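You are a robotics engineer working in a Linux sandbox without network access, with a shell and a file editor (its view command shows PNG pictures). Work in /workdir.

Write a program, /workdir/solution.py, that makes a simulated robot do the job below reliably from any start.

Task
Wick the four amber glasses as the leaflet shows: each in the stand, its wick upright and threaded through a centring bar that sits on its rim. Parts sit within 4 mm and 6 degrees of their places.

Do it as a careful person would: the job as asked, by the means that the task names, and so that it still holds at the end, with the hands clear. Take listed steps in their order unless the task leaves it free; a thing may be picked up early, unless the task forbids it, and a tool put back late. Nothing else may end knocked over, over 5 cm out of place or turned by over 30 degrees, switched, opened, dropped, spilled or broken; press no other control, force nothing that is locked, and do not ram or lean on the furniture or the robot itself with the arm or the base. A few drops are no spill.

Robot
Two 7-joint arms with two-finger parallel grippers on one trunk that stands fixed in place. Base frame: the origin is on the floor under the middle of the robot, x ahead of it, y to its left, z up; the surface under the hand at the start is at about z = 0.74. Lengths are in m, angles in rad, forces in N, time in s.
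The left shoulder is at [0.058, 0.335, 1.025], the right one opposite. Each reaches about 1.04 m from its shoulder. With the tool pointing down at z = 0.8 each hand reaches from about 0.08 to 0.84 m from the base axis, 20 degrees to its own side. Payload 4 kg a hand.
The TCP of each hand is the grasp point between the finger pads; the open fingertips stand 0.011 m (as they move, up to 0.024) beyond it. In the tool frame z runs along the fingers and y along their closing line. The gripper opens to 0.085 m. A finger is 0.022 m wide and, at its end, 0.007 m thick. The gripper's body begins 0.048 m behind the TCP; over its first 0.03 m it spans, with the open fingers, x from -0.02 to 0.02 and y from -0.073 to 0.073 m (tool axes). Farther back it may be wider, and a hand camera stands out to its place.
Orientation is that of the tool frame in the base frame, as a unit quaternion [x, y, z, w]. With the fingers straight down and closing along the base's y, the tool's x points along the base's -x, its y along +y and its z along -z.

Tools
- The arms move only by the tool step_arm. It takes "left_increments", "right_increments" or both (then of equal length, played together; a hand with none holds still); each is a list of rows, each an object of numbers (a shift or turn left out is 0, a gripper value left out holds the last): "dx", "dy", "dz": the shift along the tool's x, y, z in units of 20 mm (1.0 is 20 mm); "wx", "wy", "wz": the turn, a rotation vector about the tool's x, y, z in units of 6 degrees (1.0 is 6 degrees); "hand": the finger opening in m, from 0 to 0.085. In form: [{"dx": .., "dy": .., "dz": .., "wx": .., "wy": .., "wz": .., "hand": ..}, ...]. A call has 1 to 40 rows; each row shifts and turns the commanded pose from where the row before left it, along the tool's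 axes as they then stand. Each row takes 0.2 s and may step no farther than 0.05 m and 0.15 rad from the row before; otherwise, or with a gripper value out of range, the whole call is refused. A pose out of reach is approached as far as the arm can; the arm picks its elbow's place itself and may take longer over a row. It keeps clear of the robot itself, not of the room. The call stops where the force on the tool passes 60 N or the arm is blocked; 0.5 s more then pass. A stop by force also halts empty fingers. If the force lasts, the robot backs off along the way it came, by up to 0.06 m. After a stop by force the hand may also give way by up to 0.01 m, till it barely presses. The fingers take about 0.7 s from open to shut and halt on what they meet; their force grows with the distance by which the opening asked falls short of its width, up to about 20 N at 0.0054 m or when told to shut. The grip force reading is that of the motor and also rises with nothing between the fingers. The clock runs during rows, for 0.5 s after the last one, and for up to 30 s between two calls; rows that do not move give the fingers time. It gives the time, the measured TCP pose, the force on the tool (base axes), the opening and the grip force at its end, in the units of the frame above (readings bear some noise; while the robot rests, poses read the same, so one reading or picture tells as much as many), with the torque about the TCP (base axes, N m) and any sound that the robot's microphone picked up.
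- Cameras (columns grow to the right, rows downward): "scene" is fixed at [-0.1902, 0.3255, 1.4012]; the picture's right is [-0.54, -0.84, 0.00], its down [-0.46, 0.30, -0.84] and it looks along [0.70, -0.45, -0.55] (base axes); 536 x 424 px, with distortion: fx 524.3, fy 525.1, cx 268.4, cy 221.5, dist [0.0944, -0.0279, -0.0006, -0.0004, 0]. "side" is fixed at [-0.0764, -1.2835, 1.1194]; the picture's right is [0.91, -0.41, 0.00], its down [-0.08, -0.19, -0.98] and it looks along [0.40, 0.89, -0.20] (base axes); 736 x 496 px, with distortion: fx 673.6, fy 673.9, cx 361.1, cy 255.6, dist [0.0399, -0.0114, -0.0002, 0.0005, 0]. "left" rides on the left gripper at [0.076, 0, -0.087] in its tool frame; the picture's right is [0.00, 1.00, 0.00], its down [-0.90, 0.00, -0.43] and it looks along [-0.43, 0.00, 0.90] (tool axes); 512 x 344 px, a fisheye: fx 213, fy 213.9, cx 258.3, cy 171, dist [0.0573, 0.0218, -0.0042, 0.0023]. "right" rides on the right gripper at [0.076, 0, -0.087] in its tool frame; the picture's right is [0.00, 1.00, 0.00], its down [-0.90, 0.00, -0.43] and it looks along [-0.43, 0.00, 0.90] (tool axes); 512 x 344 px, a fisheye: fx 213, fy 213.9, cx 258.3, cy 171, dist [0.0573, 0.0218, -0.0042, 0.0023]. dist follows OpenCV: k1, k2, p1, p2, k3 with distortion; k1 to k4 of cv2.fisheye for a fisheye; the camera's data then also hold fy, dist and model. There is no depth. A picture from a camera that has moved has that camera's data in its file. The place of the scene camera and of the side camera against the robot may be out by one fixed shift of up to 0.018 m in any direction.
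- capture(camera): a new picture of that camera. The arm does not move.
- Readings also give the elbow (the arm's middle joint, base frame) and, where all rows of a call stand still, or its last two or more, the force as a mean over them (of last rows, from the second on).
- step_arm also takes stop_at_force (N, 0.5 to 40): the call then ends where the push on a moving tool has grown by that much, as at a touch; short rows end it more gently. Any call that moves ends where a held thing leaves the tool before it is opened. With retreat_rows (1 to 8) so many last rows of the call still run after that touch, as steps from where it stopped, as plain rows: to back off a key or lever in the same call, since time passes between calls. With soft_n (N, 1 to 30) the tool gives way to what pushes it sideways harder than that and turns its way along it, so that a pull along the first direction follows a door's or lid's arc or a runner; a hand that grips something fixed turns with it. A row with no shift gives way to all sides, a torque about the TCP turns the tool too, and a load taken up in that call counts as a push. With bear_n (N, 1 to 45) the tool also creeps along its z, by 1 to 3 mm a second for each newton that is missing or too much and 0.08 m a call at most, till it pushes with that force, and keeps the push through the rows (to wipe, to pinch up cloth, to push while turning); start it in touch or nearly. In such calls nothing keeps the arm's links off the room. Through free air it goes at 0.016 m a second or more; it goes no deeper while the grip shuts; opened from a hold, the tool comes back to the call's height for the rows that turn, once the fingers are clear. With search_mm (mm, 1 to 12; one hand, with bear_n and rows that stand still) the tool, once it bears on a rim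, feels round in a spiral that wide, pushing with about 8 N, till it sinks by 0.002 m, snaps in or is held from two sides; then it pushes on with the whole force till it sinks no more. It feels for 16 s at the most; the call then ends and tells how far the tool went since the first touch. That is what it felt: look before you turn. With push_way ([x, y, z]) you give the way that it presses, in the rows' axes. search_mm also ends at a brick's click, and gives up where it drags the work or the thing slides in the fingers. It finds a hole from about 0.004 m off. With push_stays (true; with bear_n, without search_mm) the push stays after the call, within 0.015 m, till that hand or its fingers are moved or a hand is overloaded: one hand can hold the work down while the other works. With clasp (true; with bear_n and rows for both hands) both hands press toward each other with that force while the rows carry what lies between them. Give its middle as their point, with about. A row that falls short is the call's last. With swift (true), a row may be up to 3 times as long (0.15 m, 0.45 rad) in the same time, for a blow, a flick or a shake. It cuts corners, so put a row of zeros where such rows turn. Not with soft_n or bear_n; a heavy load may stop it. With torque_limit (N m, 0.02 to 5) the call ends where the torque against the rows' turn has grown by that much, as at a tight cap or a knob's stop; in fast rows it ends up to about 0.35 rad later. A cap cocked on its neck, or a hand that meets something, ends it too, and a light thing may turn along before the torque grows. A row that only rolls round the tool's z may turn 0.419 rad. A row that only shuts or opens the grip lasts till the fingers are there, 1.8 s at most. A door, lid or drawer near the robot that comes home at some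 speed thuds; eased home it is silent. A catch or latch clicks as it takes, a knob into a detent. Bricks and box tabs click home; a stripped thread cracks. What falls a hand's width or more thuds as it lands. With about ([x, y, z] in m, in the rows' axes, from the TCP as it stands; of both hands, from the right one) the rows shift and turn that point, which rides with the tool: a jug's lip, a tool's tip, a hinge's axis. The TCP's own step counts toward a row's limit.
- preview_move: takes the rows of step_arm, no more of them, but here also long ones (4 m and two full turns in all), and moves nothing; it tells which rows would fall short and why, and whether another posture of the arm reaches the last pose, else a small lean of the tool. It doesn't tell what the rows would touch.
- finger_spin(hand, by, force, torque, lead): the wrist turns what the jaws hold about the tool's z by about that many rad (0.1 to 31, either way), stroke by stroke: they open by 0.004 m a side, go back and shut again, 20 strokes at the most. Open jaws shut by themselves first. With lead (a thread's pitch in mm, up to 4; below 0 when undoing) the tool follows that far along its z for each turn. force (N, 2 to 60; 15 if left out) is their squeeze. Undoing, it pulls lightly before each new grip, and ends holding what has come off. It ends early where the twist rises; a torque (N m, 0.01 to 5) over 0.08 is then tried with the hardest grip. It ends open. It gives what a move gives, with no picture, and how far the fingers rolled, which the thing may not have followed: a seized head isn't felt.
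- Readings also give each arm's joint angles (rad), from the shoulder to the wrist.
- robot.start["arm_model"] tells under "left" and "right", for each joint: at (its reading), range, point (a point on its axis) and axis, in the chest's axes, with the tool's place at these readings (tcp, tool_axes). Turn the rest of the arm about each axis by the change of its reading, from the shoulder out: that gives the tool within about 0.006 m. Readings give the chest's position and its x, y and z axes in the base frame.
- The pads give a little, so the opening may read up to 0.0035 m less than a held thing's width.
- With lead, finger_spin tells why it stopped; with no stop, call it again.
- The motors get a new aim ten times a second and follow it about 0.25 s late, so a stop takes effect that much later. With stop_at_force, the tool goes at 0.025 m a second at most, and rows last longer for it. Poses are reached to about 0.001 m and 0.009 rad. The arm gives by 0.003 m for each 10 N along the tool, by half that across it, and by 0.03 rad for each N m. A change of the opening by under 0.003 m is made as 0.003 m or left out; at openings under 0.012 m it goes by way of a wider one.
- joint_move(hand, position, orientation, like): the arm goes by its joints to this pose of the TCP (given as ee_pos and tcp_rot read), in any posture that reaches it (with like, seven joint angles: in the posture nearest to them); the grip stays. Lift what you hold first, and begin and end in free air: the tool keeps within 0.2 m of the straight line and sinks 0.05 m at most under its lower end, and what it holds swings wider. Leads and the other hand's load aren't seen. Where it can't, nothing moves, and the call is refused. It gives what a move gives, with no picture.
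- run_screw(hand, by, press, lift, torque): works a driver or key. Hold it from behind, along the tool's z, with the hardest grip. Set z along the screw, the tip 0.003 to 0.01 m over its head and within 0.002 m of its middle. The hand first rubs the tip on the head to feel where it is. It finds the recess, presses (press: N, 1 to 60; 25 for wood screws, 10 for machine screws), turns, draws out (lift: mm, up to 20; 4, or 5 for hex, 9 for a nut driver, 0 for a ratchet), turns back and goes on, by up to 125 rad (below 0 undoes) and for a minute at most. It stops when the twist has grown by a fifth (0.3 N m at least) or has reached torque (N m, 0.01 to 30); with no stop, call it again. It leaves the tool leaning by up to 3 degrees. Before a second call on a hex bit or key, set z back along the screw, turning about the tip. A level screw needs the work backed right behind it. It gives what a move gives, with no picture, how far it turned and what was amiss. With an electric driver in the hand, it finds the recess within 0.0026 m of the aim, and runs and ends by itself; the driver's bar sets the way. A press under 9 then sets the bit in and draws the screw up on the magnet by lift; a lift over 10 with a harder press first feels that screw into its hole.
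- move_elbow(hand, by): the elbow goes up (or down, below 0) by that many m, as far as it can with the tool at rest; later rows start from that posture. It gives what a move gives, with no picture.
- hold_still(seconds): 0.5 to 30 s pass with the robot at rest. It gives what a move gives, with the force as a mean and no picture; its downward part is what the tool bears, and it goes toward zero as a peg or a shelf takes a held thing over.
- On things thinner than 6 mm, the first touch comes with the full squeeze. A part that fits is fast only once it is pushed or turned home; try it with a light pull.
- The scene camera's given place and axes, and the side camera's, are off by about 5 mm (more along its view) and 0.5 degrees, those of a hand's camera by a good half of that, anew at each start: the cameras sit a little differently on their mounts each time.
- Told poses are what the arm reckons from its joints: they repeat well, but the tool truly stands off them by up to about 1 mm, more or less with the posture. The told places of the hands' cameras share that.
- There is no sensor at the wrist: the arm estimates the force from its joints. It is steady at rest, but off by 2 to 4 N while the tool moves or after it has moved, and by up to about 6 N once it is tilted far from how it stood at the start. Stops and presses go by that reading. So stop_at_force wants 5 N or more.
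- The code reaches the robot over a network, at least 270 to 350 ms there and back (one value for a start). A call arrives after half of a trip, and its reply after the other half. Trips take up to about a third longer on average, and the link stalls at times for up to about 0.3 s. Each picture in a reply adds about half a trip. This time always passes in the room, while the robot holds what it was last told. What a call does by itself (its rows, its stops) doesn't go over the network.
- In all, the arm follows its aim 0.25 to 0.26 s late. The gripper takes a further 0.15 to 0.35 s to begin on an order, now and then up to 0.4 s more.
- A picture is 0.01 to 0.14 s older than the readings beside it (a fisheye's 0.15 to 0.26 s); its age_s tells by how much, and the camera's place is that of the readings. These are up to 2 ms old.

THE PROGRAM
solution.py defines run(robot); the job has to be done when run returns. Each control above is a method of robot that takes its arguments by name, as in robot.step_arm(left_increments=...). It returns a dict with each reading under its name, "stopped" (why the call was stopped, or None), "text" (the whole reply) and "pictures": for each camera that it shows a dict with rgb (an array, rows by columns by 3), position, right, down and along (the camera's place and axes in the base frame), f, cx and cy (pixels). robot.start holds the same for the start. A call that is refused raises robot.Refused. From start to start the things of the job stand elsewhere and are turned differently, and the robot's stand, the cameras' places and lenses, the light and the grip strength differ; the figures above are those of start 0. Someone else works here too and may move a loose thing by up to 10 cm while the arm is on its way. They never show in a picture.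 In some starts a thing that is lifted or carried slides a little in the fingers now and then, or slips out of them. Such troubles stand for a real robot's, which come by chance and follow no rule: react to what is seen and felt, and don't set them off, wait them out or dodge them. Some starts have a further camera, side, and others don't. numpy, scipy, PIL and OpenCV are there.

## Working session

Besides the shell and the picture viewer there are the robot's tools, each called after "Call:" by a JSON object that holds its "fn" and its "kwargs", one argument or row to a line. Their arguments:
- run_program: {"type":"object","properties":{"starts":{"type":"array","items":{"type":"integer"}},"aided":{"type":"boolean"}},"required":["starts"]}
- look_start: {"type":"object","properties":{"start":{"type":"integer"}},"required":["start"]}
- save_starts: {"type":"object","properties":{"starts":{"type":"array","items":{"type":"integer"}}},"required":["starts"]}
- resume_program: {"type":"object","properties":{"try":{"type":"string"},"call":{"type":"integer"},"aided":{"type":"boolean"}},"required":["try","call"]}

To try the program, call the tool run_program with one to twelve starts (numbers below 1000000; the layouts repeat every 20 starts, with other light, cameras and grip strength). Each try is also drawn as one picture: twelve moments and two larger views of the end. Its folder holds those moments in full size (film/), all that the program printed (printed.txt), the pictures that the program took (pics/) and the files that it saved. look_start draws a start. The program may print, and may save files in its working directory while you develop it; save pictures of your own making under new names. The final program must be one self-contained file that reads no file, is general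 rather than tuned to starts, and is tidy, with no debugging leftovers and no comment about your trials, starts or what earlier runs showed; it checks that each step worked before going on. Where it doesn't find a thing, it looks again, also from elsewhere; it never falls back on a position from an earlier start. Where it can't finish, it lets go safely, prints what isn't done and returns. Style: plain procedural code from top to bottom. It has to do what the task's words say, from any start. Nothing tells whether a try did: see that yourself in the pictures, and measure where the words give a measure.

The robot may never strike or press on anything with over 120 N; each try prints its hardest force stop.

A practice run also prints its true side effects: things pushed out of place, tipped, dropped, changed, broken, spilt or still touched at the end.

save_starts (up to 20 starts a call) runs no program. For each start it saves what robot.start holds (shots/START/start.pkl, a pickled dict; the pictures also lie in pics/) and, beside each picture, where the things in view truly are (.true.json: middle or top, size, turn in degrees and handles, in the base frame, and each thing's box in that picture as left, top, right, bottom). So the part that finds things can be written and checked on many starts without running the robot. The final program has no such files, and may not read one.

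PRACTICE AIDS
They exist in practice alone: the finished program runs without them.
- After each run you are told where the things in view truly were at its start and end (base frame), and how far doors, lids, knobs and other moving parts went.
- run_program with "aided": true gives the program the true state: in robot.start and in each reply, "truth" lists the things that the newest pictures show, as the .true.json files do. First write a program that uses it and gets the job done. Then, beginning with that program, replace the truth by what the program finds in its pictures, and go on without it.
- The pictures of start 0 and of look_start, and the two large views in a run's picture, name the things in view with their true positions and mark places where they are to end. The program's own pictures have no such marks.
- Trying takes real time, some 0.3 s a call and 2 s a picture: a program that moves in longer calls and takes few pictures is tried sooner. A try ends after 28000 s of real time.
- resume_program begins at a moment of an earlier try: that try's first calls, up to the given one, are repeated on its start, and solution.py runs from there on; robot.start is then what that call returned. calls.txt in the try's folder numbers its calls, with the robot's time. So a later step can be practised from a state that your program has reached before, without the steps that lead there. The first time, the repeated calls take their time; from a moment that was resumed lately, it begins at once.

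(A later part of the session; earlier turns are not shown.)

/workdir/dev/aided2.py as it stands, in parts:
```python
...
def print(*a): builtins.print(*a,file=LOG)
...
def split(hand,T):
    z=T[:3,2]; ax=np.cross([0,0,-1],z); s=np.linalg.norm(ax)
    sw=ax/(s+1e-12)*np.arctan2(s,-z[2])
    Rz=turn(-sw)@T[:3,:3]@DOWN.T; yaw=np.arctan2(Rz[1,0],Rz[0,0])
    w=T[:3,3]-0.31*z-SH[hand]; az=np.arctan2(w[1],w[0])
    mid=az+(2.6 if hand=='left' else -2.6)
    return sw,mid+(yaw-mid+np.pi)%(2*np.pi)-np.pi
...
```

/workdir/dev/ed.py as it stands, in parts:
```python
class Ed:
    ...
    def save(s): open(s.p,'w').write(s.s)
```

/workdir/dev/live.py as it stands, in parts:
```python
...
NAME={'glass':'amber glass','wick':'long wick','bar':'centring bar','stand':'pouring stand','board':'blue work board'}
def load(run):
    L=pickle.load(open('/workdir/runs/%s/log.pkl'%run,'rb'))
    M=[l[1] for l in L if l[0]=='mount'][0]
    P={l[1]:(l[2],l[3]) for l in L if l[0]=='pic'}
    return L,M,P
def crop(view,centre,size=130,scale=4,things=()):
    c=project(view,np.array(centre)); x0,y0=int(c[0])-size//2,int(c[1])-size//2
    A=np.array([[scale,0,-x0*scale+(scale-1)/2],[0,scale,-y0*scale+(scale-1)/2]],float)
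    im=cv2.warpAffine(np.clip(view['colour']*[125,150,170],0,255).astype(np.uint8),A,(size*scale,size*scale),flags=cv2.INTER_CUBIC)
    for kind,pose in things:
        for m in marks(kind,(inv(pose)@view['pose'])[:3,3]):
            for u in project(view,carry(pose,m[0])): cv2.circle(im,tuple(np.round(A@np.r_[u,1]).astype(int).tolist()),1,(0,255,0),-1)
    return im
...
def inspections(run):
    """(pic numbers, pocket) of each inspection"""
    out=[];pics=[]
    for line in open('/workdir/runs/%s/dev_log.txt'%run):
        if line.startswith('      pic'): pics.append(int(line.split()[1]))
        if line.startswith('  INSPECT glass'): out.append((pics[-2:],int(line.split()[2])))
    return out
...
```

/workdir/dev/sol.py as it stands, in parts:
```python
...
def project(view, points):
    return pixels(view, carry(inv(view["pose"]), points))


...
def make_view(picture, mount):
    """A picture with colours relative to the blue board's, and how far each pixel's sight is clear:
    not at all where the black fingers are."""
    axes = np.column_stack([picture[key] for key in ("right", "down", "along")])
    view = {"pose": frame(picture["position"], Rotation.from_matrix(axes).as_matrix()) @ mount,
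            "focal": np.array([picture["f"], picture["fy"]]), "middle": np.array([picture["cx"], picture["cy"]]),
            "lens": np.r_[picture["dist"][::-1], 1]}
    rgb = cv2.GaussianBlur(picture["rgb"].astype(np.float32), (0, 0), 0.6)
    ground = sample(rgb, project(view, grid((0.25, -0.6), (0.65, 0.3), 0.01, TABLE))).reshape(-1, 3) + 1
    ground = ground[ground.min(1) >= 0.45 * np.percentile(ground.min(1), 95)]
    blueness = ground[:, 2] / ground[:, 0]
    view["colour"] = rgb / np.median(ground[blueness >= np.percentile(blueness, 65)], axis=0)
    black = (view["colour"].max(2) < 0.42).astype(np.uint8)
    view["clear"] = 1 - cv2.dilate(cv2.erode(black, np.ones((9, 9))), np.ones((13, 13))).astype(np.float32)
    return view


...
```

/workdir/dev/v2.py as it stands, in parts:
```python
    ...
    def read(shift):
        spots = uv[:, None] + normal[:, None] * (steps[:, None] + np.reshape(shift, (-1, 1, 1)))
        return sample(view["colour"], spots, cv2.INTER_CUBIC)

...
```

Call:
{"fn": "run_program", "kwargs": {
  "starts": [140,141,142,143,144,145,146,147,148,149,150,151],
  "aided": true
}}

```text
start 140: the program ran to its end; ended at 1214 s after 548 calls; force stops 0; side effects: none; picture: runs/015_start140/film.png
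truly, at the start (base frame, m): amber glass middle [0.473, 0.194, 0.777], turned -1.0 degrees; long wick middle [0.503, -0.385, 0.792], turned -90.0 degrees; centring bar middle [0.277, -0.189, 0.756], turned 134.0 degrees; amber glass middle [0.389, 0.103, 0.777], turned 70.0 degrees; long wick middle [0.503, -0.46, 0.792], turned -90.0 degrees; centring bar middle [0.418, -0.516, 0.756], turned -170.0 degrees; amber glass middle [0.329, -0.009, 0.777], turned 125.0 degrees; long wick middle [0.433, -0.385, 0.792], turned -90.0 degrees; centring bar middle [0.288, -0.247, 0.756], turned 13.0 degrees; amber glass middle [0.329, -0.107, 0.777], turned 54.0 degrees; long wick middle [0.433, -0.46, 0.792], turned -90.0 degrees; centring bar middle [0.342, -0.534, 0.756], turned -56.0 degrees; pouring stand middle [0.468, -0.17, 0.763], turned -90.0 degrees; blue work board middle [0.403, -0.17, 0.744], turned -90.0 degrees; candle batch leaflet middle [0.727, -0.193, 0.873], turned -87.0 degrees
truly, at the end (base frame, m): amber glass middle [0.467, -0.053, 0.793], turned -46.0 degrees; long wick middle [0.467, -0.053, 0.814], turned -90.0 degrees; centring bar middle [0.277, -0.189, 0.756], turned 134.0 degrees; amber glass middle [0.467, -0.21, 0.793], turned 4.0 degrees; long wick middle [0.496, -0.215, 0.783], turned 6.0 degrees; centring bar middle [0.418, -0.516, 0.756], turned -170.0 degrees; amber glass middle [0.468, -0.131, 0.793], turned 85.0 degrees; long wick middle [0.469, -0.131, 0.814], turned -90.0 degrees; centring bar middle [0.288, -0.247, 0.756], turned 13.0 degrees; amber glass middle [0.467, -0.287, 0.793], turned 55.0 degrees; long wick middle [0.467, -0.21, 0.814], turned -88.0 degrees; centring bar middle [0.342, -0.534, 0.756], turned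 -56.0 degrees; pouring stand middle [0.468, -0.17, 0.763], turned -90.0 degrees; blue work board middle [0.403, -0.17, 0.744], turned -90.0 degrees; candle batch leaflet middle [0.727, -0.193, 0.873], turned -87.0 degrees
Looking again: a glass is not where it was seen
Looking again: injected drop of glass
Looking again: injected drop of wick
Looking again: stopped in row 5 (right hand): the held thing left the tool; the commanded pose is now the measured one
Looking again: a wick is not where it was seen
Looking again: a wick is not where it was seen
Looking again: a wick is not where it was seen
Looking again: a wick is not where it was seen
Looking again: a wick is not in sight
Looking again: a wick lies where it cannot be gripped
Looking again: a wick is not where it was seen
Looking again: a wick is not where it was seen
Not done: wick in pocket 1, bar in pocket 1, bar in pocket 2, bar in pocket 3, bar in pocket 4
VERDICT BAD glass 1.0/0 1.4/0 0.3/0 1.0/0 | wick 77.0/0 1.4/0 1.0/0 1.0/0 | bar 195.9/13 195.5/13 210.3/45 243.6/45

start 141: the program ran to its end; ended at 1019 s after 468 calls; force stops 0; side effects: none; picture: runs/015_start141/film.png
truly, at the start (base frame, m): amber glass middle [0.368, 0.133, 0.777], turned -4.0 degrees; long wick middle [0.553, -0.385, 0.792], turned -90.0 degrees; centring bar middle [0.423, -0.26, 0.756], turned -119.0 degrees; amber glass middle [0.405, 0.214, 0.777], turned -13.0 degrees; long wick middle [0.553, -0.46, 0.792], turned -90.0 degrees; centring bar middle [0.33, -0.449, 0.756], turned -55.0 degrees; amber glass middle [0.411, -0.016, 0.777], turned 14.0 degrees; long wick middle [0.483, -0.385, 0.792], turned -90.0 degrees; centring bar middle [0.32, -0.139, 0.756], turned -78.0 degrees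; amber glass middle [0.57, 0.222, 0.777], turned -35.0 degrees; long wick middle [0.483, -0.46, 0.792], turned -90.0 degrees; centring bar middle [0.482, -0.515, 0.756], turned 83.0 degrees; pouring stand middle [0.518, -0.17, 0.763], turned -90.0 degrees; blue work board middle [0.453, -0.17, 0.744], turned -90.0 degrees; candle batch leaflet middle [0.756, -0.2, 0.873], turned -89.0 degrees
truly, at the end (base frame, m): amber glass middle [0.518, -0.209, 0.793], turned -60.0 degrees; long wick middle [0.519, -0.208, 0.814], turned -107.0 degrees; centring bar middle [0.518, -0.052, 0.822], turned 180.0 degrees; amber glass middle [0.517, -0.132, 0.793], turned -58.0 degrees; long wick middle [0.518, -0.287, 0.814], turned -90.0 degrees; centring bar middle [0.517, -0.131, 0.822], turned -180.0 degrees; amber glass middle [0.518, -0.287, 0.793], turned 14.0 degrees; long wick middle [0.518, -0.052, 0.814], turned -90.0 degrees; centring bar middle [0.518, -0.288, 0.822], turned 179.0 degrees; amber glass middle [0.518, -0.053, 0.793], turned -33.0 degrees; long wick middle [0.517, -0.13, 0.814], turned -90.0 degrees; centring bar middle [0.519, -0.209, 0.822], turned 0.0 degrees; pouring stand middle [0.518, -0.17, 0.763], turned -90.0 degrees; blue work board middle [0.453, -0.17, 0.744], turned -90.0 degrees; candle batch leaflet middle [0.756, -0.2, 0.873], turned -89.0 degrees
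Looking again: a glass is not where it was seen
Looking again: injected drop of glass
Looking again: injected drop of wick
Looking again: injected drop of bar
Looking again: a bar lies where it cannot be gripped
Not done: nothing
VERDICT GOOD glass 0.3/0 0.3/0 1.4/0 0.3/0 | wick 0.0/1 1.4/2 1.4/0 1.0/0 | bar 1.0/0 1.0/0 1.0/0 1.0/0

start 142: the program ran to its end; ended at 1417 s after 676 calls; force stops 0; side effects: none; picture: runs/015_start142/film.png
truly, at the start (base frame, m): amber glass middle [0.577, 0.1, 0.777], turned 96.0 degrees; long wick middle [0.553, -0.385, 0.792], turned -90.0 degrees; centring bar middle [0.36, -0.111, 0.756], turned 167.0 degrees; amber glass middle [0.45, 0.229, 0.777], turned -169.0 degrees; long wick middle [0.553, -0.46, 0.792], turned -90.0 degrees; centring bar middle [0.619, -0.504, 0.752], turned -55.0 degrees; amber glass middle [0.421, -0.011, 0.777], turned 93.0 degrees; long wick middle [0.483, -0.385, 0.792], turned -90.0 degrees; centring bar middle [0.342, -0.5, 0.756], turned 98.0 degrees; amber glass middle [0.384, 0.069, 0.777], turned 5.0 degrees; long wick middle [0.483, -0.46, 0.792], turned -90.0 degrees; centring bar middle [0.423, -0.489, 0.756], turned -92.0 degrees; pouring stand middle [0.518, -0.17, 0.763], turned -90.0 degrees; blue work board middle [0.453, -0.17, 0.744], turned -90.0 degrees; candle batch leaflet middle [0.776, -0.149, 0.873], turned -95.0 degrees
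truly, at the end (base frame, m): amber glass middle [0.517, -0.131, 0.793], turned 95.0 degrees; long wick middle [0.517, -0.053, 0.814], turned -90.0 degrees; centring bar middle [0.353, -0.023, 0.756], turned -179.0 degrees; amber glass middle [0.517, -0.053, 0.793], turned 122.0 degrees; long wick middle [0.518, -0.209, 0.814], turned -89.0 degrees; centring bar middle [0.518, -0.209, 0.822], turned -180.0 degrees; amber glass middle [0.519, -0.288, 0.793], turned 93.0 degrees; long wick middle [0.517, -0.131, 0.814], turned -90.0 degrees; centring bar middle [0.517, -0.131, 0.822], turned 0.0 degrees; amber glass middle [0.518, -0.21, 0.793], turned 5.0 degrees; long wick middle [0.519, -0.288, 0.814], turned -91.0 degrees; centring bar middle [0.517, -0.053, 0.822], turned 0.0 degrees; blue work board middle [0.453, -0.17, 0.744], turned -90.0 degrees; pouring stand middle [0.518, -0.17, 0.763], turned -90.0 degrees
Looking again: injected drop of glass
Looking again: the arm fell short of its goal
Looking again: the arm fell short of its goal
Looking again: injected drop of wick
Looking again: injected drop of bar
Looking again: a bar lies where it cannot be gripped
Looking again: a bar lies where it cannot be gripped
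Looking again: a bar lies where it cannot be gripped
Looking again: a bar lies where it cannot be gripped
Looking again: a bar lies where it cannot be gripped
Looking again: a bar lies where it cannot be gripped
Looking again: the bar did not go down to its place
Not done: bar in pocket 1
VERDICT BAD glass 1.4/0 1.0/0 1.0/0 1.0/0 | wick 1.4/0 0.0/0 1.0/0 1.0/1 | bar 78.0/0 0.2/0 1.0/0 1.0/0

start 143: the program ran to its end; ended at 1226 s after 543 calls; force stops 0; side effects: none; picture: runs/015_start143/film.png
truly, at the start (base frame, m): amber glass middle [0.472, 0.213, 0.777], turned 51.0 degrees; long wick middle [0.603, -0.385, 0.792], turned -90.0 degrees; centring bar middle [0.42, -0.261, 0.756], turned -54.0 degrees; amber glass middle [0.415, 0.118, 0.777], turned 76.0 degrees; long wick middle [0.603, -0.46, 0.792], turned -90.0 degrees; centring bar middle [0.382, -0.145, 0.756], turned 93.0 degrees; amber glass middle [0.464, -0.143, 0.777], turned 131.0 degrees; long wick middle [0.533, -0.385, 0.792], turned -90.0 degrees; centring bar middle [0.399, -0.542, 0.756], turned -80.0 degrees; amber glass middle [0.418, -0.042, 0.777], turned -133.0 degrees; long wick middle [0.533, -0.46, 0.792], turned -90.0 degrees; centring bar middle [0.67, -0.491, 0.752], turned 135.0 degrees; pouring stand middle [0.568, -0.17, 0.763], turned -90.0 degrees; blue work board middle [0.503, -0.17, 0.744], turned -90.0 degrees; candle batch leaflet middle [0.824, -0.205, 0.873], turned -93.0 degrees
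truly, at the end (base frame, m): amber glass middle [0.566, -0.132, 0.793], turned 6.0 degrees; long wick middle [0.603, -0.385, 0.792], turned -90.0 degrees; centring bar middle [0.42, -0.261, 0.756], turned -54.0 degrees; amber glass middle [0.421, -0.049, 0.777], turned 150.0 degrees; long wick middle [0.603, -0.46, 0.792], turned -90.0 degrees; centring bar middle [0.382, -0.145, 0.756], turned 93.0 degrees; amber glass middle [0.568, -0.286, 0.793], turned 132.0 degrees; long wick middle [0.533, -0.385, 0.792], turned -90.0 degrees; centring bar middle [0.399, -0.542, 0.756], turned -80.0 degrees; amber glass middle [0.568, -0.21, 0.793], turned -133.0 degrees; long wick middle [0.533, -0.46, 0.792], turned -90.0 degrees; centring bar middle [0.67, -0.491, 0.752], turned 135.0 degrees; pouring stand middle [0.568, -0.17, 0.763], turned -90.0 degrees; blue work board middle [0.503, -0.17, 0.744], turned -90.0 degrees; candle batch leaflet middle [0.824, -0.205, 0.873], turned -93.0 degrees
Looking again: injected drop of glass
Looking again: the glass did not go down to its place
Looking again: the glass did not go down to its place
Looking again: a glass is not in sight
Looking again: the glass did not go down to its place
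Looking again: a glass is not where it was seen
Looking again: the glass did not go down to its place
Looking again: a glass is not in sight
Looking again: a glass is not where it was seen
Looking again: a glass is not where it was seen
Looking again: the glass did not go down to its place
Looking again: a glass is not in sight
Not done: glass in pocket 4, wick in pocket 1, wick in pocket 2, wick in pocket 3, wick in pocket 4, bar in pocket 1, bar in pocket 2, bar in pocket 3, bar in pocket 4
VERDICT BAD glass 1.0/0 1.0/0 2.3/0 79.0/0 | wick 106.4/0 180.8/0 257.3/0 334.6/0 | bar 164.2/54 170.3/54 197.9/86 217.8/86

start 144: the program ran to its end; ended at 1062 s after 487 calls; force stops 0; side effects: none; picture: runs/015_start144/film.png
truly, at the start (base frame, m): amber glass middle [0.46, 0.215, 0.777], turned -177.0 degrees; long wick middle [0.553, -0.335, 0.792], turned -90.0 degrees; centring bar middle [0.409, -0.207, 0.756], turned -144.0 degrees; amber glass middle [0.553, 0.267, 0.777], turned -52.0 degrees; long wick middle [0.553, -0.41, 0.792], turned -90.0 degrees; centring bar middle [0.4, -0.144, 0.756], turned 158.0 degrees; amber glass middle [0.418, 0.124, 0.777], turned 139.0 degrees; long wick middle [0.483, -0.335, 0.792], turned -90.0 degrees; centring bar middle [0.359, -0.083, 0.756], turned 165.0 degrees; amber glass middle [0.537, 0.175, 0.777], turned -18.0 degrees; long wick middle [0.483, -0.41, 0.792], turned -90.0 degrees; centring bar middle [0.418, -0.451, 0.756], turned -68.0 degrees; blue work board middle [0.453, -0.12, 0.744], turned -90.0 degrees; pouring stand middle [0.518, -0.12, 0.763], turned -90.0 degrees; candle batch leaflet middle [0.758, -0.073, 0.873], turned -88.0 degrees
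truly, at the end (base frame, m): amber glass middle [0.518, -0.236, 0.793], turned 164.0 degrees; long wick middle [0.553, -0.335, 0.792], turned -90.0 degrees; centring bar middle [0.409, -0.207, 0.756], turned -144.0 degrees; amber glass middle [0.518, -0.002, 0.793], turned -61.0 degrees; long wick middle [0.553, -0.41, 0.792], turned -90.0 degrees; centring bar middle [0.4, -0.144, 0.756], turned 158.0 degrees; amber glass middle [0.524, -0.323, 0.774], turned 4.0 degrees; long wick middle [0.504, -0.385, 0.755], turned 59.0 degrees; centring bar middle [0.359, -0.083, 0.756], turned 165.0 degrees; amber glass middle [0.518, -0.159, 0.793], turned -2.0 degrees; long wick middle [0.483, -0.41, 0.792], turned -90.0 degrees; centring bar middle [0.418, -0.451, 0.756], turned -68.0 degrees; pouring stand middle [0.518, -0.12, 0.763], turned -90.0 degrees; blue work board middle [0.453, -0.12, 0.744], turned -90.0 degrees; candle batch leaflet middle [0.758, -0.073, 0.873], turned -88.0 degrees
Looking again: injected drop of glass
Looking again: the glass did not go down to its place
Looking again: stopped in row 5 (right hand): the held thing left the tool; the commanded pose is now the measured one
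Looking again: a glass lies where it cannot be gripped
Looking again: a glass lies where it cannot be gripped
Looking again: a glass lies where it cannot be gripped
Looking again: a glass lies where it cannot be gripped
Looking again: a glass lies where it cannot be gripped
Looking again: a glass lies where it cannot be gripped
Looking again: a glass lies where it cannot be gripped
Looking again: a glass lies where it cannot be gripped
Looking again: a glass lies where it cannot be gripped
Not done: glass in pocket 3, wick in pocket 1, wick in pocket 2, wick in pocket 3, wick in pocket 4, bar in pocket 1, bar in pocket 2, bar in pocket 3, bar in pocket 4
VERDICT BAD glass 1.0/0 0.3/0 78.0/0 1.0/0 | wick 106.4/0 180.8/0 257.3/0 334.6/0 | bar 131.0/36 136.1/21 149.2/21 189.9/14

start 145: the program ran to its end; ended at 1560 s after 700 calls; force stops 0; side effects: none; picture: runs/015_start145/film.png
truly, at the start (base frame, m): amber glass middle [0.542, 0.106, 0.777], turned 125.0 degrees; long wick middle [0.503, -0.385, 0.792], turned -90.0 degrees; centring bar middle [0.51, -0.546, 0.756], turned -29.0 degrees; amber glass middle [0.463, 0.199, 0.777], turned -117.0 degrees; long wick middle [0.503, -0.46, 0.792], turned -90.0 degrees; centring bar middle [0.468, -0.425, 0.756], turned 89.0 degrees; amber glass middle [0.277, -0.114, 0.777], turned 162.0 degrees; long wick middle [0.433, -0.385, 0.792], turned -90.0 degrees; centring bar middle [0.287, -0.363, 0.756], turned -149.0 degrees; amber glass middle [0.335, 0.07, 0.777], turned 45.0 degrees; long wick middle [0.433, -0.46, 0.792], turned -90.0 degrees; centring bar middle [0.363, -0.507, 0.756], turned -42.0 degrees; pouring stand middle [0.468, -0.17, 0.763], turned -90.0 degrees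; blue work board middle [0.403, -0.17, 0.744], turned -90.0 degrees; candle batch leaflet middle [0.726, -0.14, 0.873], turned -92.0 degrees
truly, at the end (base frame, m): amber glass middle [0.468, -0.13, 0.793], turned 49.0 degrees; long wick middle [0.468, -0.052, 0.814], turned -90.0 degrees; centring bar middle [0.469, -0.209, 0.822], turned 0.0 degrees; amber glass middle [0.468, -0.053, 0.793], turned -117.0 degrees; long wick middle [0.468, -0.209, 0.814], turned -90.0 degrees; centring bar middle [0.468, -0.051, 0.822], turned 0.0 degrees; amber glass middle [0.468, -0.287, 0.793], turned 162.0 degrees; long wick middle [0.469, -0.287, 0.814], turned -92.0 degrees; centring bar middle [0.467, -0.13, 0.822], turned 180.0 degrees; amber glass middle [0.468, -0.21, 0.793], turned 45.0 degrees; long wick middle [0.468, -0.131, 0.814], turned -60.0 degrees; centring bar middle [0.468, -0.286, 0.822], turned 0.0 degrees; pouring stand middle [0.468, -0.17, 0.763], turned -90.0 degrees; blue work board middle [0.403, -0.17, 0.744], turned -90.0 degrees; candle batch leaflet middle [0.726, -0.14, 0.873], turned -92.0 degrees
Looking again: injected drop of glass
Looking again: a glass is not where it was seen
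Looking again: the glass is not seen between the fingers
Looking again: the glass did not go down to its place
Looking again: a glass is not where it was seen
Looking again: the glass is not seen between the fingers
Looking again: a glass is not where it was seen
Looking again: injected drop of wick
Looking again: a wick is not where it was seen
Looking again: injected drop of bar
Not done: nothing
VERDICT GOOD glass 0.3/0 1.0/0 1.0/0 0.3/0 | wick 1.0/1 0.0/0 0.0/0 1.0/1 | bar 1.0/0 1.0/0 1.4/0 2.0/0

start 146: the program ran to its end; ended at 955 s after 423 calls; force stops 0; side effects: none; picture: runs/015_start146/film.png
truly, at the start (base frame, m): amber glass middle [0.314, -0.169, 0.777], turned -108.0 degrees; long wick middle [0.503, -0.385, 0.792], turned -90.0 degrees; centring bar middle [0.366, -0.401, 0.756], turned -99.0 degrees; amber glass middle [0.418, 0.215, 0.777], turned 18.0 degrees; long wick middle [0.503, -0.46, 0.792], turned -90.0 degrees; centring bar middle [0.272, -0.366, 0.756], turned 19.0 degrees; amber glass middle [0.47, 0.054, 0.777], turned 71.0 degrees; long wick middle [0.433, -0.385, 0.792], turned -90.0 degrees; centring bar middle [0.561, -0.535, 0.756], turned 95.0 degrees; amber glass middle [0.337, 0.084, 0.777], turned 17.0 degrees; long wick middle [0.433, -0.46, 0.792], turned -90.0 degrees; centring bar middle [0.311, -0.466, 0.756], turned -128.0 degrees; pouring stand middle [0.468, -0.17, 0.763], turned -90.0 degrees; blue work board middle [0.403, -0.17, 0.744], turned -90.0 degrees; candle batch leaflet middle [0.711, -0.222, 0.873], turned -81.0 degrees
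truly, at the end (base frame, m): amber glass middle [0.468, -0.287, 0.793], turned -107.0 degrees; long wick middle [0.468, -0.053, 0.814], turned -90.0 degrees; centring bar middle [0.469, -0.053, 0.822], turned 0.0 degrees; amber glass middle [0.469, -0.053, 0.793], turned 63.0 degrees; long wick middle [0.468, -0.207, 0.814], turned -90.0 degrees; centring bar middle [0.469, -0.207, 0.822], turned 0.0 degrees; amber glass middle [0.467, -0.131, 0.793], turned 79.0 degrees; long wick middle [0.467, -0.131, 0.814], turned -90.0 degrees; centring bar middle [0.467, -0.287, 0.822], turned 0.0 degrees; amber glass middle [0.468, -0.208, 0.793], turned 17.0 degrees; long wick middle [0.468, -0.287, 0.814], turned -100.0 degrees; centring bar middle [0.468, -0.131, 0.822], turned 0.0 degrees; pouring stand middle [0.468, -0.17, 0.763], turned -90.0 degrees; blue work board middle [0.403, -0.17, 0.744], turned -90.0 degrees; candle batch leaflet middle [0.711, -0.222, 0.873], turned -81.0 degrees
Looking again: injected drop of glass
Looking again: injected drop of wick
Looking again: stopped in row 2 (right hand): the held thing left the tool; the commanded pose is now the measured one
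Looking again: injected drop of bar
Not done: nothing
VERDICT GOOD glass 0.3/0 1.0/0 1.0/0 1.0/0 | wick 0.0/1 2.0/0 1.0/0 0.0/0 | bar 1.0/0 2.2/0 0.2/0 1.0/0

start 147: the program ran to its end; ended at 1149 s after 530 calls; force stops 0; side effects: none; picture: runs/015_start147/film.png
truly, at the start (base frame, m): amber glass middle [0.374, 0.109, 0.777], turned -110.0 degrees; long wick middle [0.503, -0.385, 0.792], turned -90.0 degrees; centring bar middle [0.262, -0.347, 0.756], turned -39.0 degrees; amber glass middle [0.575, 0.142, 0.774], turned 81.0 degrees; long wick middle [0.503, -0.46, 0.792], turned -90.0 degrees; centring bar middle [0.246, -0.165, 0.756], turned -72.0 degrees; amber glass middle [0.487, 0.177, 0.777], turned 15.0 degrees; long wick middle [0.433, -0.385, 0.792], turned -90.0 degrees; centring bar middle [0.367, -0.451, 0.756], turned -145.0 degrees; amber glass middle [0.343, -0.087, 0.777], turned -15.0 degrees; long wick middle [0.433, -0.46, 0.792], turned -90.0 degrees; centring bar middle [0.367, -0.538, 0.756], turned 37.0 degrees; pouring stand middle [0.468, -0.17, 0.763], turned -90.0 degrees; blue work board middle [0.403, -0.17, 0.744], turned -90.0 degrees; candle batch leaflet middle [0.699, -0.235, 0.873], turned -91.0 degrees
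truly, at the end (base frame, m): amber glass middle [0.468, -0.21, 0.793], turned -109.0 degrees; long wick middle [0.533, -0.175, 0.766], turned -91.0 degrees; centring bar middle [0.262, -0.347, 0.756], turned -39.0 degrees; amber glass middle [0.468, -0.051, 0.793], turned 21.0 degrees; long wick middle [0.468, -0.211, 0.814], turned -90.0 degrees; centring bar middle [0.246, -0.165, 0.756], turned -72.0 degrees; amber glass middle [0.467, -0.13, 0.793], turned -30.0 degrees; long wick middle [0.468, -0.053, 0.814], turned -90.0 degrees; centring bar middle [0.367, -0.451, 0.756], turned -145.0 degrees; amber glass middle [0.468, -0.287, 0.793], turned -23.0 degrees; long wick middle [0.467, -0.132, 0.814], turned -90.0 degrees; centring bar middle [0.367, -0.538, 0.756], turned 37.0 degrees; pouring stand middle [0.468, -0.17, 0.763], turned -90.0 degrees; blue work board middle [0.403, -0.17, 0.744], turned -90.0 degrees; candle batch leaflet middle [0.699, -0.235, 0.873], turned -91.0 degrees
Looking again: injected drop of glass
Looking again: injected drop of wick
Looking again: a wick is not in sight
Looking again: a wick is not in sight
Looking again: a wick is not where it was seen
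Looking again: a wick is not where it was seen
Looking again: a wick is not where it was seen
Looking again: a wick is not where it was seen
Looking again: a wick is not where it was seen
Looking again: a wick is not in sight
Looking again: a wick is not in sight
Looking again: a wick is not where it was seen
Not done: wick in pocket 1, bar in pocket 1, bar in pocket 2, bar in pocket 3, bar in pocket 4
VERDICT BAD glass 0.3/0 1.0/0 1.4/0 2.0/0 | wick 76.0/0 2.0/0 1.4/0 0.0/0 | bar 203.7/35 235.8/72 234.1/72 257.3/72

start 148: the program ran to its end; ended at 1579 s after 697 calls; force stops 0; side effects: none; picture: runs/015_start148/film.png
truly, at the start (base frame, m): amber glass middle [0.299, 0.137, 0.777], turned -29.0 degrees; long wick middle [0.503, -0.385, 0.792], turned -90.0 degrees; centring bar middle [0.276, -0.27, 0.756], turned -168.0 degrees; amber glass middle [0.431, 0.193, 0.777], turned -152.0 degrees; long wick middle [0.503, -0.46, 0.792], turned -90.0 degrees; centring bar middle [0.266, -0.07, 0.756], turned 157.0 degrees; amber glass middle [0.299, -0.003, 0.777], turned 170.0 degrees; long wick middle [0.433, -0.385, 0.792], turned -90.0 degrees; centring bar middle [0.297, -0.406, 0.756], turned 24.0 degrees; amber glass middle [0.347, -0.113, 0.777], turned -54.0 degrees; long wick middle [0.433, -0.46, 0.792], turned -90.0 degrees; centring bar middle [0.322, -0.554, 0.756], turned -113.0 degrees; pouring stand middle [0.468, -0.17, 0.763], turned -90.0 degrees; candle batch leaflet middle [0.688, -0.13, 0.873], turned -90.0 degrees; blue work board middle [0.403, -0.17, 0.744], turned -90.0 degrees
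truly, at the end (base frame, m): amber glass middle [0.469, -0.132, 0.793], turned -74.0 degrees; long wick middle [0.468, -0.132, 0.814], turned -90.0 degrees; centring bar middle [0.468, -0.052, 0.822], turned 180.0 degrees; amber glass middle [0.467, -0.053, 0.793], turned 164.0 degrees; long wick middle [0.469, -0.209, 0.814], turned -90.0 degrees; centring bar middle [0.391, -0.078, 0.756], turned -54.0 degrees; amber glass middle [0.469, -0.208, 0.793], turned 166.0 degrees; long wick middle [0.469, -0.052, 0.814], turned -92.0 degrees; centring bar middle [0.469, -0.131, 0.822], turned -180.0 degrees; amber glass middle [0.468, -0.287, 0.793], turned -68.0 degrees; long wick middle [0.469, -0.287, 0.814], turned -78.0 degrees; centring bar middle [0.47, -0.209, 0.822], turned 180.0 degrees; blue work board middle [0.403, -0.17, 0.744], turned -90.0 degrees; pouring stand middle [0.468, -0.17, 0.763], turned -90.0 degrees; candle batch leaflet middle [0.688, -0.13, 0.873], turned -90.0 degrees
Looking again: injected drop of glass
Looking again: the arm fell short of its goal
Looking again: injected drop of wick
Looking again: a wick is not where it was seen
Looking again: a wick is not where it was seen
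Looking again: a wick is not where it was seen
Looking again: a wick is not where it was seen
Looking again: a wick is not where it was seen
Looking again: injected drop of bar
Looking again: the fingers did not close on the bar
Looking again: a bar lies where it cannot be gripped
Looking again: a bar lies where it cannot be gripped
Not done: bar in pocket 1
VERDICT BAD glass 0.3/0 1.4/0 1.4/0 1.0/0 | wick 1.0/0 1.0/1 1.0/0 1.4/0 | bar 78.0/0 2.0/0 1.0/0 1.0/0

start 149: the program ran to its end; ended at 998 s after 463 calls; force stops 0; side effects: none; picture: runs/015_start149/film.png
truly, at the start (base frame, m): amber glass middle [0.285, 0.009, 0.777], turned 44.0 degrees; long wick middle [0.503, -0.385, 0.792], turned -90.0 degrees; centring bar middle [0.322, -0.217, 0.756], turned -100.0 degrees; amber glass middle [0.527, 0.188, 0.777], turned 135.0 degrees; long wick middle [0.503, -0.46, 0.792], turned -90.0 degrees; centring bar middle [0.555, -0.525, 0.756], turned -78.0 degrees; amber glass middle [0.509, 0.049, 0.777], turned -92.0 degrees; long wick middle [0.433, -0.385, 0.792], turned -90.0 degrees; centring bar middle [0.249, -0.404, 0.756], turned -113.0 degrees; amber glass middle [0.317, 0.185, 0.777], turned -151.0 degrees; long wick middle [0.433, -0.46, 0.792], turned -90.0 degrees; centring bar middle [0.45, -0.544, 0.756], turned 105.0 degrees; pouring stand middle [0.468, -0.17, 0.763], turned -90.0 degrees; blue work board middle [0.403, -0.17, 0.744], turned -90.0 degrees; candle batch leaflet middle [0.71, -0.14, 0.873], turned -86.0 degrees
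truly, at the end (base frame, m): amber glass middle [0.468, -0.209, 0.793], turned 45.0 degrees; long wick middle [0.469, -0.131, 0.814], turned -105.0 degrees; centring bar middle [0.469, -0.052, 0.822], turned -180.0 degrees; amber glass middle [0.469, -0.131, 0.793], turned 135.0 degrees; long wick middle [0.468, -0.209, 0.814], turned -90.0 degrees; centring bar middle [0.468, -0.209, 0.822], turned -180.0 degrees; amber glass middle [0.468, -0.286, 0.793], turned -92.0 degrees; long wick middle [0.469, -0.052, 0.814], turned -109.0 degrees; centring bar middle [0.469, -0.286, 0.822], turned 0.0 degrees; amber glass middle [0.469, -0.052, 0.793], turned -58.0 degrees; long wick middle [0.469, -0.286, 0.814], turned -91.0 degrees; centring bar middle [0.468, -0.131, 0.822], turned 180.0 degrees; pouring stand middle [0.468, -0.17, 0.763], turned -90.0 degrees; blue work board middle [0.403, -0.17, 0.744], turned -90.0 degrees; candle batch leaflet middle [0.71, -0.14, 0.873], turned -86.0 degrees
Looking again: injected drop of glass
Looking again: a glass is not where it was seen
Looking again: injected drop of wick
Looking again: stopped in row 3 (right hand): the held thing left the tool; the commanded pose is now the measured one
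Looking again: the fingers did not close on the bar
Not done: nothing
VERDICT GOOD glass 1.0/0 0.3/0 1.0/0 1.4/0 | wick 1.4/0 0.0/0 1.0/0 1.4/1 | bar 1.4/0 0.2/0 0.2/0 1.4/0

start 150: the program ran to its end; ended at 1060 s after 482 calls; force stops 0; side effects: none; picture: runs/015_start150/film.png
truly, at the start (base frame, m): amber glass middle [0.358, -0.141, 0.777], turned 94.0 degrees; long wick middle [0.503, -0.385, 0.792], turned -90.0 degrees; centring bar middle [0.319, -0.282, 0.756], turned 137.0 degrees; amber glass middle [0.512, 0.073, 0.777], turned -168.0 degrees; long wick middle [0.503, -0.46, 0.792], turned -90.0 degrees; centring bar middle [0.568, -0.459, 0.752], turned 46.0 degrees; amber glass middle [0.322, -0.03, 0.777], turned -121.0 degrees; long wick middle [0.433, -0.385, 0.792], turned -90.0 degrees; centring bar middle [0.262, -0.301, 0.756], turned -104.0 degrees; amber glass middle [0.444, 0.194, 0.777], turned 76.0 degrees; long wick middle [0.433, -0.46, 0.792], turned -90.0 degrees; centring bar middle [0.283, -0.175, 0.756], turned -67.0 degrees; pouring stand middle [0.468, -0.17, 0.763], turned -90.0 degrees; blue work board middle [0.403, -0.17, 0.744], turned -90.0 degrees; candle batch leaflet middle [0.705, -0.195, 0.873], turned -85.0 degrees
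truly, at the end (base frame, m): amber glass middle [0.469, -0.288, 0.793], turned 95.0 degrees; long wick middle [0.503, -0.385, 0.792], turned -90.0 degrees; centring bar middle [0.319, -0.282, 0.756], turned 137.0 degrees; amber glass middle [0.461, -0.063, 0.796], turned 129.0 degrees; long wick middle [0.503, -0.46, 0.792], turned -90.0 degrees; centring bar middle [0.568, -0.459, 0.752], turned 46.0 degrees; amber glass middle [0.468, -0.21, 0.793], turned -121.0 degrees; long wick middle [0.433, -0.385, 0.792], turned -90.0 degrees; centring bar middle [0.262, -0.301, 0.756], turned -104.0 degrees; amber glass middle [0.575, -0.069, 0.771], turned -130.0 degrees; long wick middle [0.433, -0.46, 0.792], turned -90.0 degrees; centring bar middle [0.283, -0.175, 0.756], turned -67.0 degrees; pouring stand middle [0.468, -0.17, 0.763], turned -90.0 degrees; blue work board middle [0.403, -0.17, 0.744], turned -90.0 degrees; candle batch leaflet middle [0.705, -0.196, 0.873], turned -85.0 degrees
Looking again: injected drop of glass
Looking again: a glass is not where it was seen
Looking again: the stand is not where it was seen
Looking again: a glass is not where it was seen
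Looking again: a glass is not where it was seen
Looking again: a glass is not where it was seen
Looking again: a glass is not where it was seen
Looking again: a glass is not where it was seen
Looking again: a glass is not where it was seen
Looking again: a glass is not where it was seen
Looking again: a glass is not where it was seen
Looking again: the arm fell short of its goal
Not done: glass in pocket 3, glass in pocket 4, wick in pocket 1, wick in pocket 2, wick in pocket 3, wick in pocket 4, bar in pocket 1, bar in pocket 2, bar in pocket 3, bar in pocket 4
VERDICT BAD glass 1.4/0 1.0/0 68.4/63 12.6/63 | wick 106.4/0 180.8/0 257.3/0 334.6/0 | bar 163.1/42 178.6/42 201.4/67 231.3/67

start 151: the program ran to its end; ended at 1209 s after 544 calls; force stops 0; side effects: none; picture: runs/015_start151/film.png
truly, at the start (base frame, m): amber glass middle [0.612, 0.108, 0.777], turned -77.0 degrees; long wick middle [0.603, -0.335, 0.792], turned -90.0 degrees; centring bar middle [0.442, 0.005, 0.756], turned -91.0 degrees; amber glass middle [0.349, -0.015, 0.777], turned -129.0 degrees; long wick middle [0.603, -0.41, 0.792], turned -90.0 degrees; centring bar middle [0.376, -0.472, 0.756], turned 0.0 degrees; amber glass middle [0.482, 0.268, 0.777], turned 133.0 degrees; long wick middle [0.533, -0.335, 0.792], turned -90.0 degrees; centring bar middle [0.395, -0.165, 0.756], turned -16.0 degrees; amber glass middle [0.449, 0.176, 0.777], turned -17.0 degrees; long wick middle [0.533, -0.41, 0.792], turned -90.0 degrees; centring bar middle [0.608, -0.508, 0.756], turned 121.0 degrees; blue work board middle [0.503, -0.12, 0.744], turned -90.0 degrees; pouring stand middle [0.568, -0.12, 0.763], turned -90.0 degrees; candle batch leaflet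 middle [0.805, -0.149, 0.873], turned -82.0 degrees
truly, at the end (base frame, m): amber glass middle [0.567, -0.082, 0.793], turned -64.0 degrees; long wick middle [0.567, -0.005, 0.814], turned -90.0 degrees; centring bar middle [0.442, 0.005, 0.756], turned -91.0 degrees; amber glass middle [0.568, -0.238, 0.793], turned -129.0 degrees; long wick middle [0.57, -0.081, 0.814], turned -90.0 degrees; centring bar middle [0.376, -0.472, 0.756], turned 0.0 degrees; amber glass middle [0.568, -0.004, 0.793], turned 134.0 degrees; long wick middle [0.531, -0.091, 0.78], turned -162.0 degrees; centring bar middle [0.395, -0.165, 0.756], turned -16.0 degrees; amber glass middle [0.569, -0.16, 0.793], turned -103.0 degrees; long wick middle [0.569, -0.159, 0.814], turned -90.0 degrees; centring bar middle [0.608, -0.508, 0.756], turned 121.0 degrees; candle batch leaflet middle [0.805, -0.149, 0.873], turned -82.0 degrees; pouring stand middle [0.568, -0.12, 0.763], turned -90.0 degrees; blue work board middle [0.503, -0.12, 0.744], turned -90.0 degrees
Looking again: a glass is not where it was seen
Looking again: injected drop of glass
Looking again: injected drop of wick
Looking again: a wick is not where it was seen
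Looking again: a wick is not where it was seen
Looking again: a wick is not where it was seen
Looking again: a wick is not where it was seen
Looking again: a wick is not where it was seen
Looking again: a wick is not where it was seen
Looking again: a wick is not where it was seen
Looking again: a wick is not where it was seen
Looking again: a wick is not where it was seen
Not done: wick in pocket 1, bar in pocket 1, bar in pocket 2, bar in pocket 3, bar in pocket 4
VERDICT BAD glass 1.0/0 1.4/0 1.4/0 1.0/0 | wick 78.0/0 1.0/0 2.0/0 2.2/0 | bar 198.7/15 185.3/15 166.3/89 142.6/89
```

```bash
cd /workdir; cat > dev/t_drops.py <<'E'
from live import *
from PIL import Image
import os
ims=[]
for run in sys.argv[2:]:
    L,M,P=load(run); n=0; prev=None
    lines=open('/workdir/runs/%s/dev_log.txt'%run).read().split('\n')
    for i,line in enumerate(lines):
        if line.startswith('      pic'): n=int(line.split()[1])
        if line.startswith('INJECT'):
            kind=line.split()[1]
            before={tuple(t['centre']) for k in P if k<=n for t in P[k][1] if t['name']==NAME[kind]}
            after=[k for k in sorted(P) if k>n][:14]
            new={}
            for k in after:
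                for t in P[k][1]:
                    if t['name']==NAME[kind] and min(norm(np.subtract(t['centre'],b)) for b in before)>0.0035: new.setdefault(tuple(np.round(t['centre'],2)),t)
            S=[t for k in after for t in P[k][1] if 'stand' in t['name']][0]['centre']
            nt=[l[8:40] for l in lines[i:] if l.startswith('TROUBLE')][1:3]
            for t in list(new.values())[:2]:
                c=np.array(t['centre'])
                k=min(after,key=lambda k:norm(project(make_view(P[k][0],M),c)-(256,130))*.0004+norm(P[k][0]['position']-c))
                v=make_view(P[k][0],M); d=norm(v['pose'][:3,3]-c); size=int(213*0.15/d)
                im=cv2.resize(crop(v,c,size,3),(200,200),interpolation=cv2.INTER_AREA)
                cv2.putText(im,run[-3:]+' '+kind+' %d'%k,(2,12),0,0.45,(255,255,0),1); ims.append(im)
                print(run[-3:],kind,'rel',np.round((c-S)*[1e3,1e3,0]+[0,0,c[2]*1e3]).astype(int),'t',t['tilt'],'pic',k,nt)
while len(ims)%8: ims.append(ims[0]*0)
Image.fromarray(np.vstack([np.hstack(ims[i:i+8]) for i in range(0,len(ims),8)])).save(sys.argv[1])
E
cd dev; python t_drops.py ../v/a.png $(cd ../runs; ls -d 015*)
```

```text
140 glass rel [-28  41 805] t 0 pic 108 ['injected drop of wick', 'stopped in row 5 (right hand): t']
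140 wick rel [ 28 -45 783] t 96 pic 239 ['stopped in row 5 (right hand): t', 'a wick is not where it was seen']
141 glass rel [  0 117 793] t 0 pic 146 ['injected drop of wick', 'injected drop of bar']
141 wick rel [  1 -36 814] t 0 pic 198 ['injected drop of bar', 'a bar lies where it cannot be gr']
141 bar rel [ -9 109 827] t 180 pic 282 ['a bar lies where it cannot be gr']
142 glass rel [ -1  24 798] t 54 pic 91 ['the arm fell short of its goal', 'the arm fell short of its goal']
142 wick rel [   3 -103  812] t 34 pic 309 ['injected drop of bar', 'a bar lies where it cannot be gr']
142 bar rel [-71  86 757] t 90 pic 376 ['a bar lies where it cannot be gr', 'a bar lies where it cannot be gr']
143 glass rel [-102  125  774] t 88 pic 100 ['the glass did not go down to its', 'the glass did not go down to its']
144 glass rel [-19 -90 805] t 0 pic 52 ['the glass did not go down to its', 'stopped in row 5 (right hand): t']
145 glass rel [  3  26 797] t 60 pic 90 ['a glass is not where it was seen', 'the glass is not seen between th']
145 wick rel [-20 -73 820] t 0 pic 435 ['a wick is not where it was seen', 'injected drop of bar']
145 bar rel [-77 -91 757] t 90 pic 600 []
146 glass rel [  0  40 797] t 17 pic 72 ['injected drop of wick', 'stopped in row 2 (right hand): t']
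146 wick rel [ -10 -215  755] t 96 pic 219 ['stopped in row 2 (right hand): t', 'injected drop of bar']
146 bar rel [ -74 -140  756] t 0 pic 337 []
147 glass rel [-14 -96 805] t 0 pic 52 ['injected drop of wick', 'a wick is not in sight']
147 wick rel [  3   5 820] t 0 pic 185 ['a wick is not in sight', 'a wick is not in sight']
148 glass rel [-24 -82 805] t 0 pic 52 ['the arm fell short of its goal', 'injected drop of wick']
148 wick rel [ -4 -78 820] t 0 pic 242 ['a wick is not where it was seen', 'a wick is not where it was seen']
148 bar rel [-77  92 756] t 180 pic 520 ['the fingers did not close on the', 'a bar lies where it cannot be gr']
149 glass rel [-13  68 805] t 0 pic 96 ['a glass is not where it was seen', 'injected drop of wick']
149 wick rel [   0 -114  814] t 0 pic 252 ['stopped in row 3 (right hand): t', 'the fingers did not close on the']
150 glass rel [-14 117 797] t 58 pic 100 ['a glass is not where it was seen', 'the stand is not where it was se']
151 glass rel [-76 135 777] t 0 pic 116 ['injected drop of wick', 'a wick is not where it was seen']
151 wick rel [-37  29 780] t 99 pic 217 ['a wick is not where it was seen', 'a wick is not where it was seen']
```

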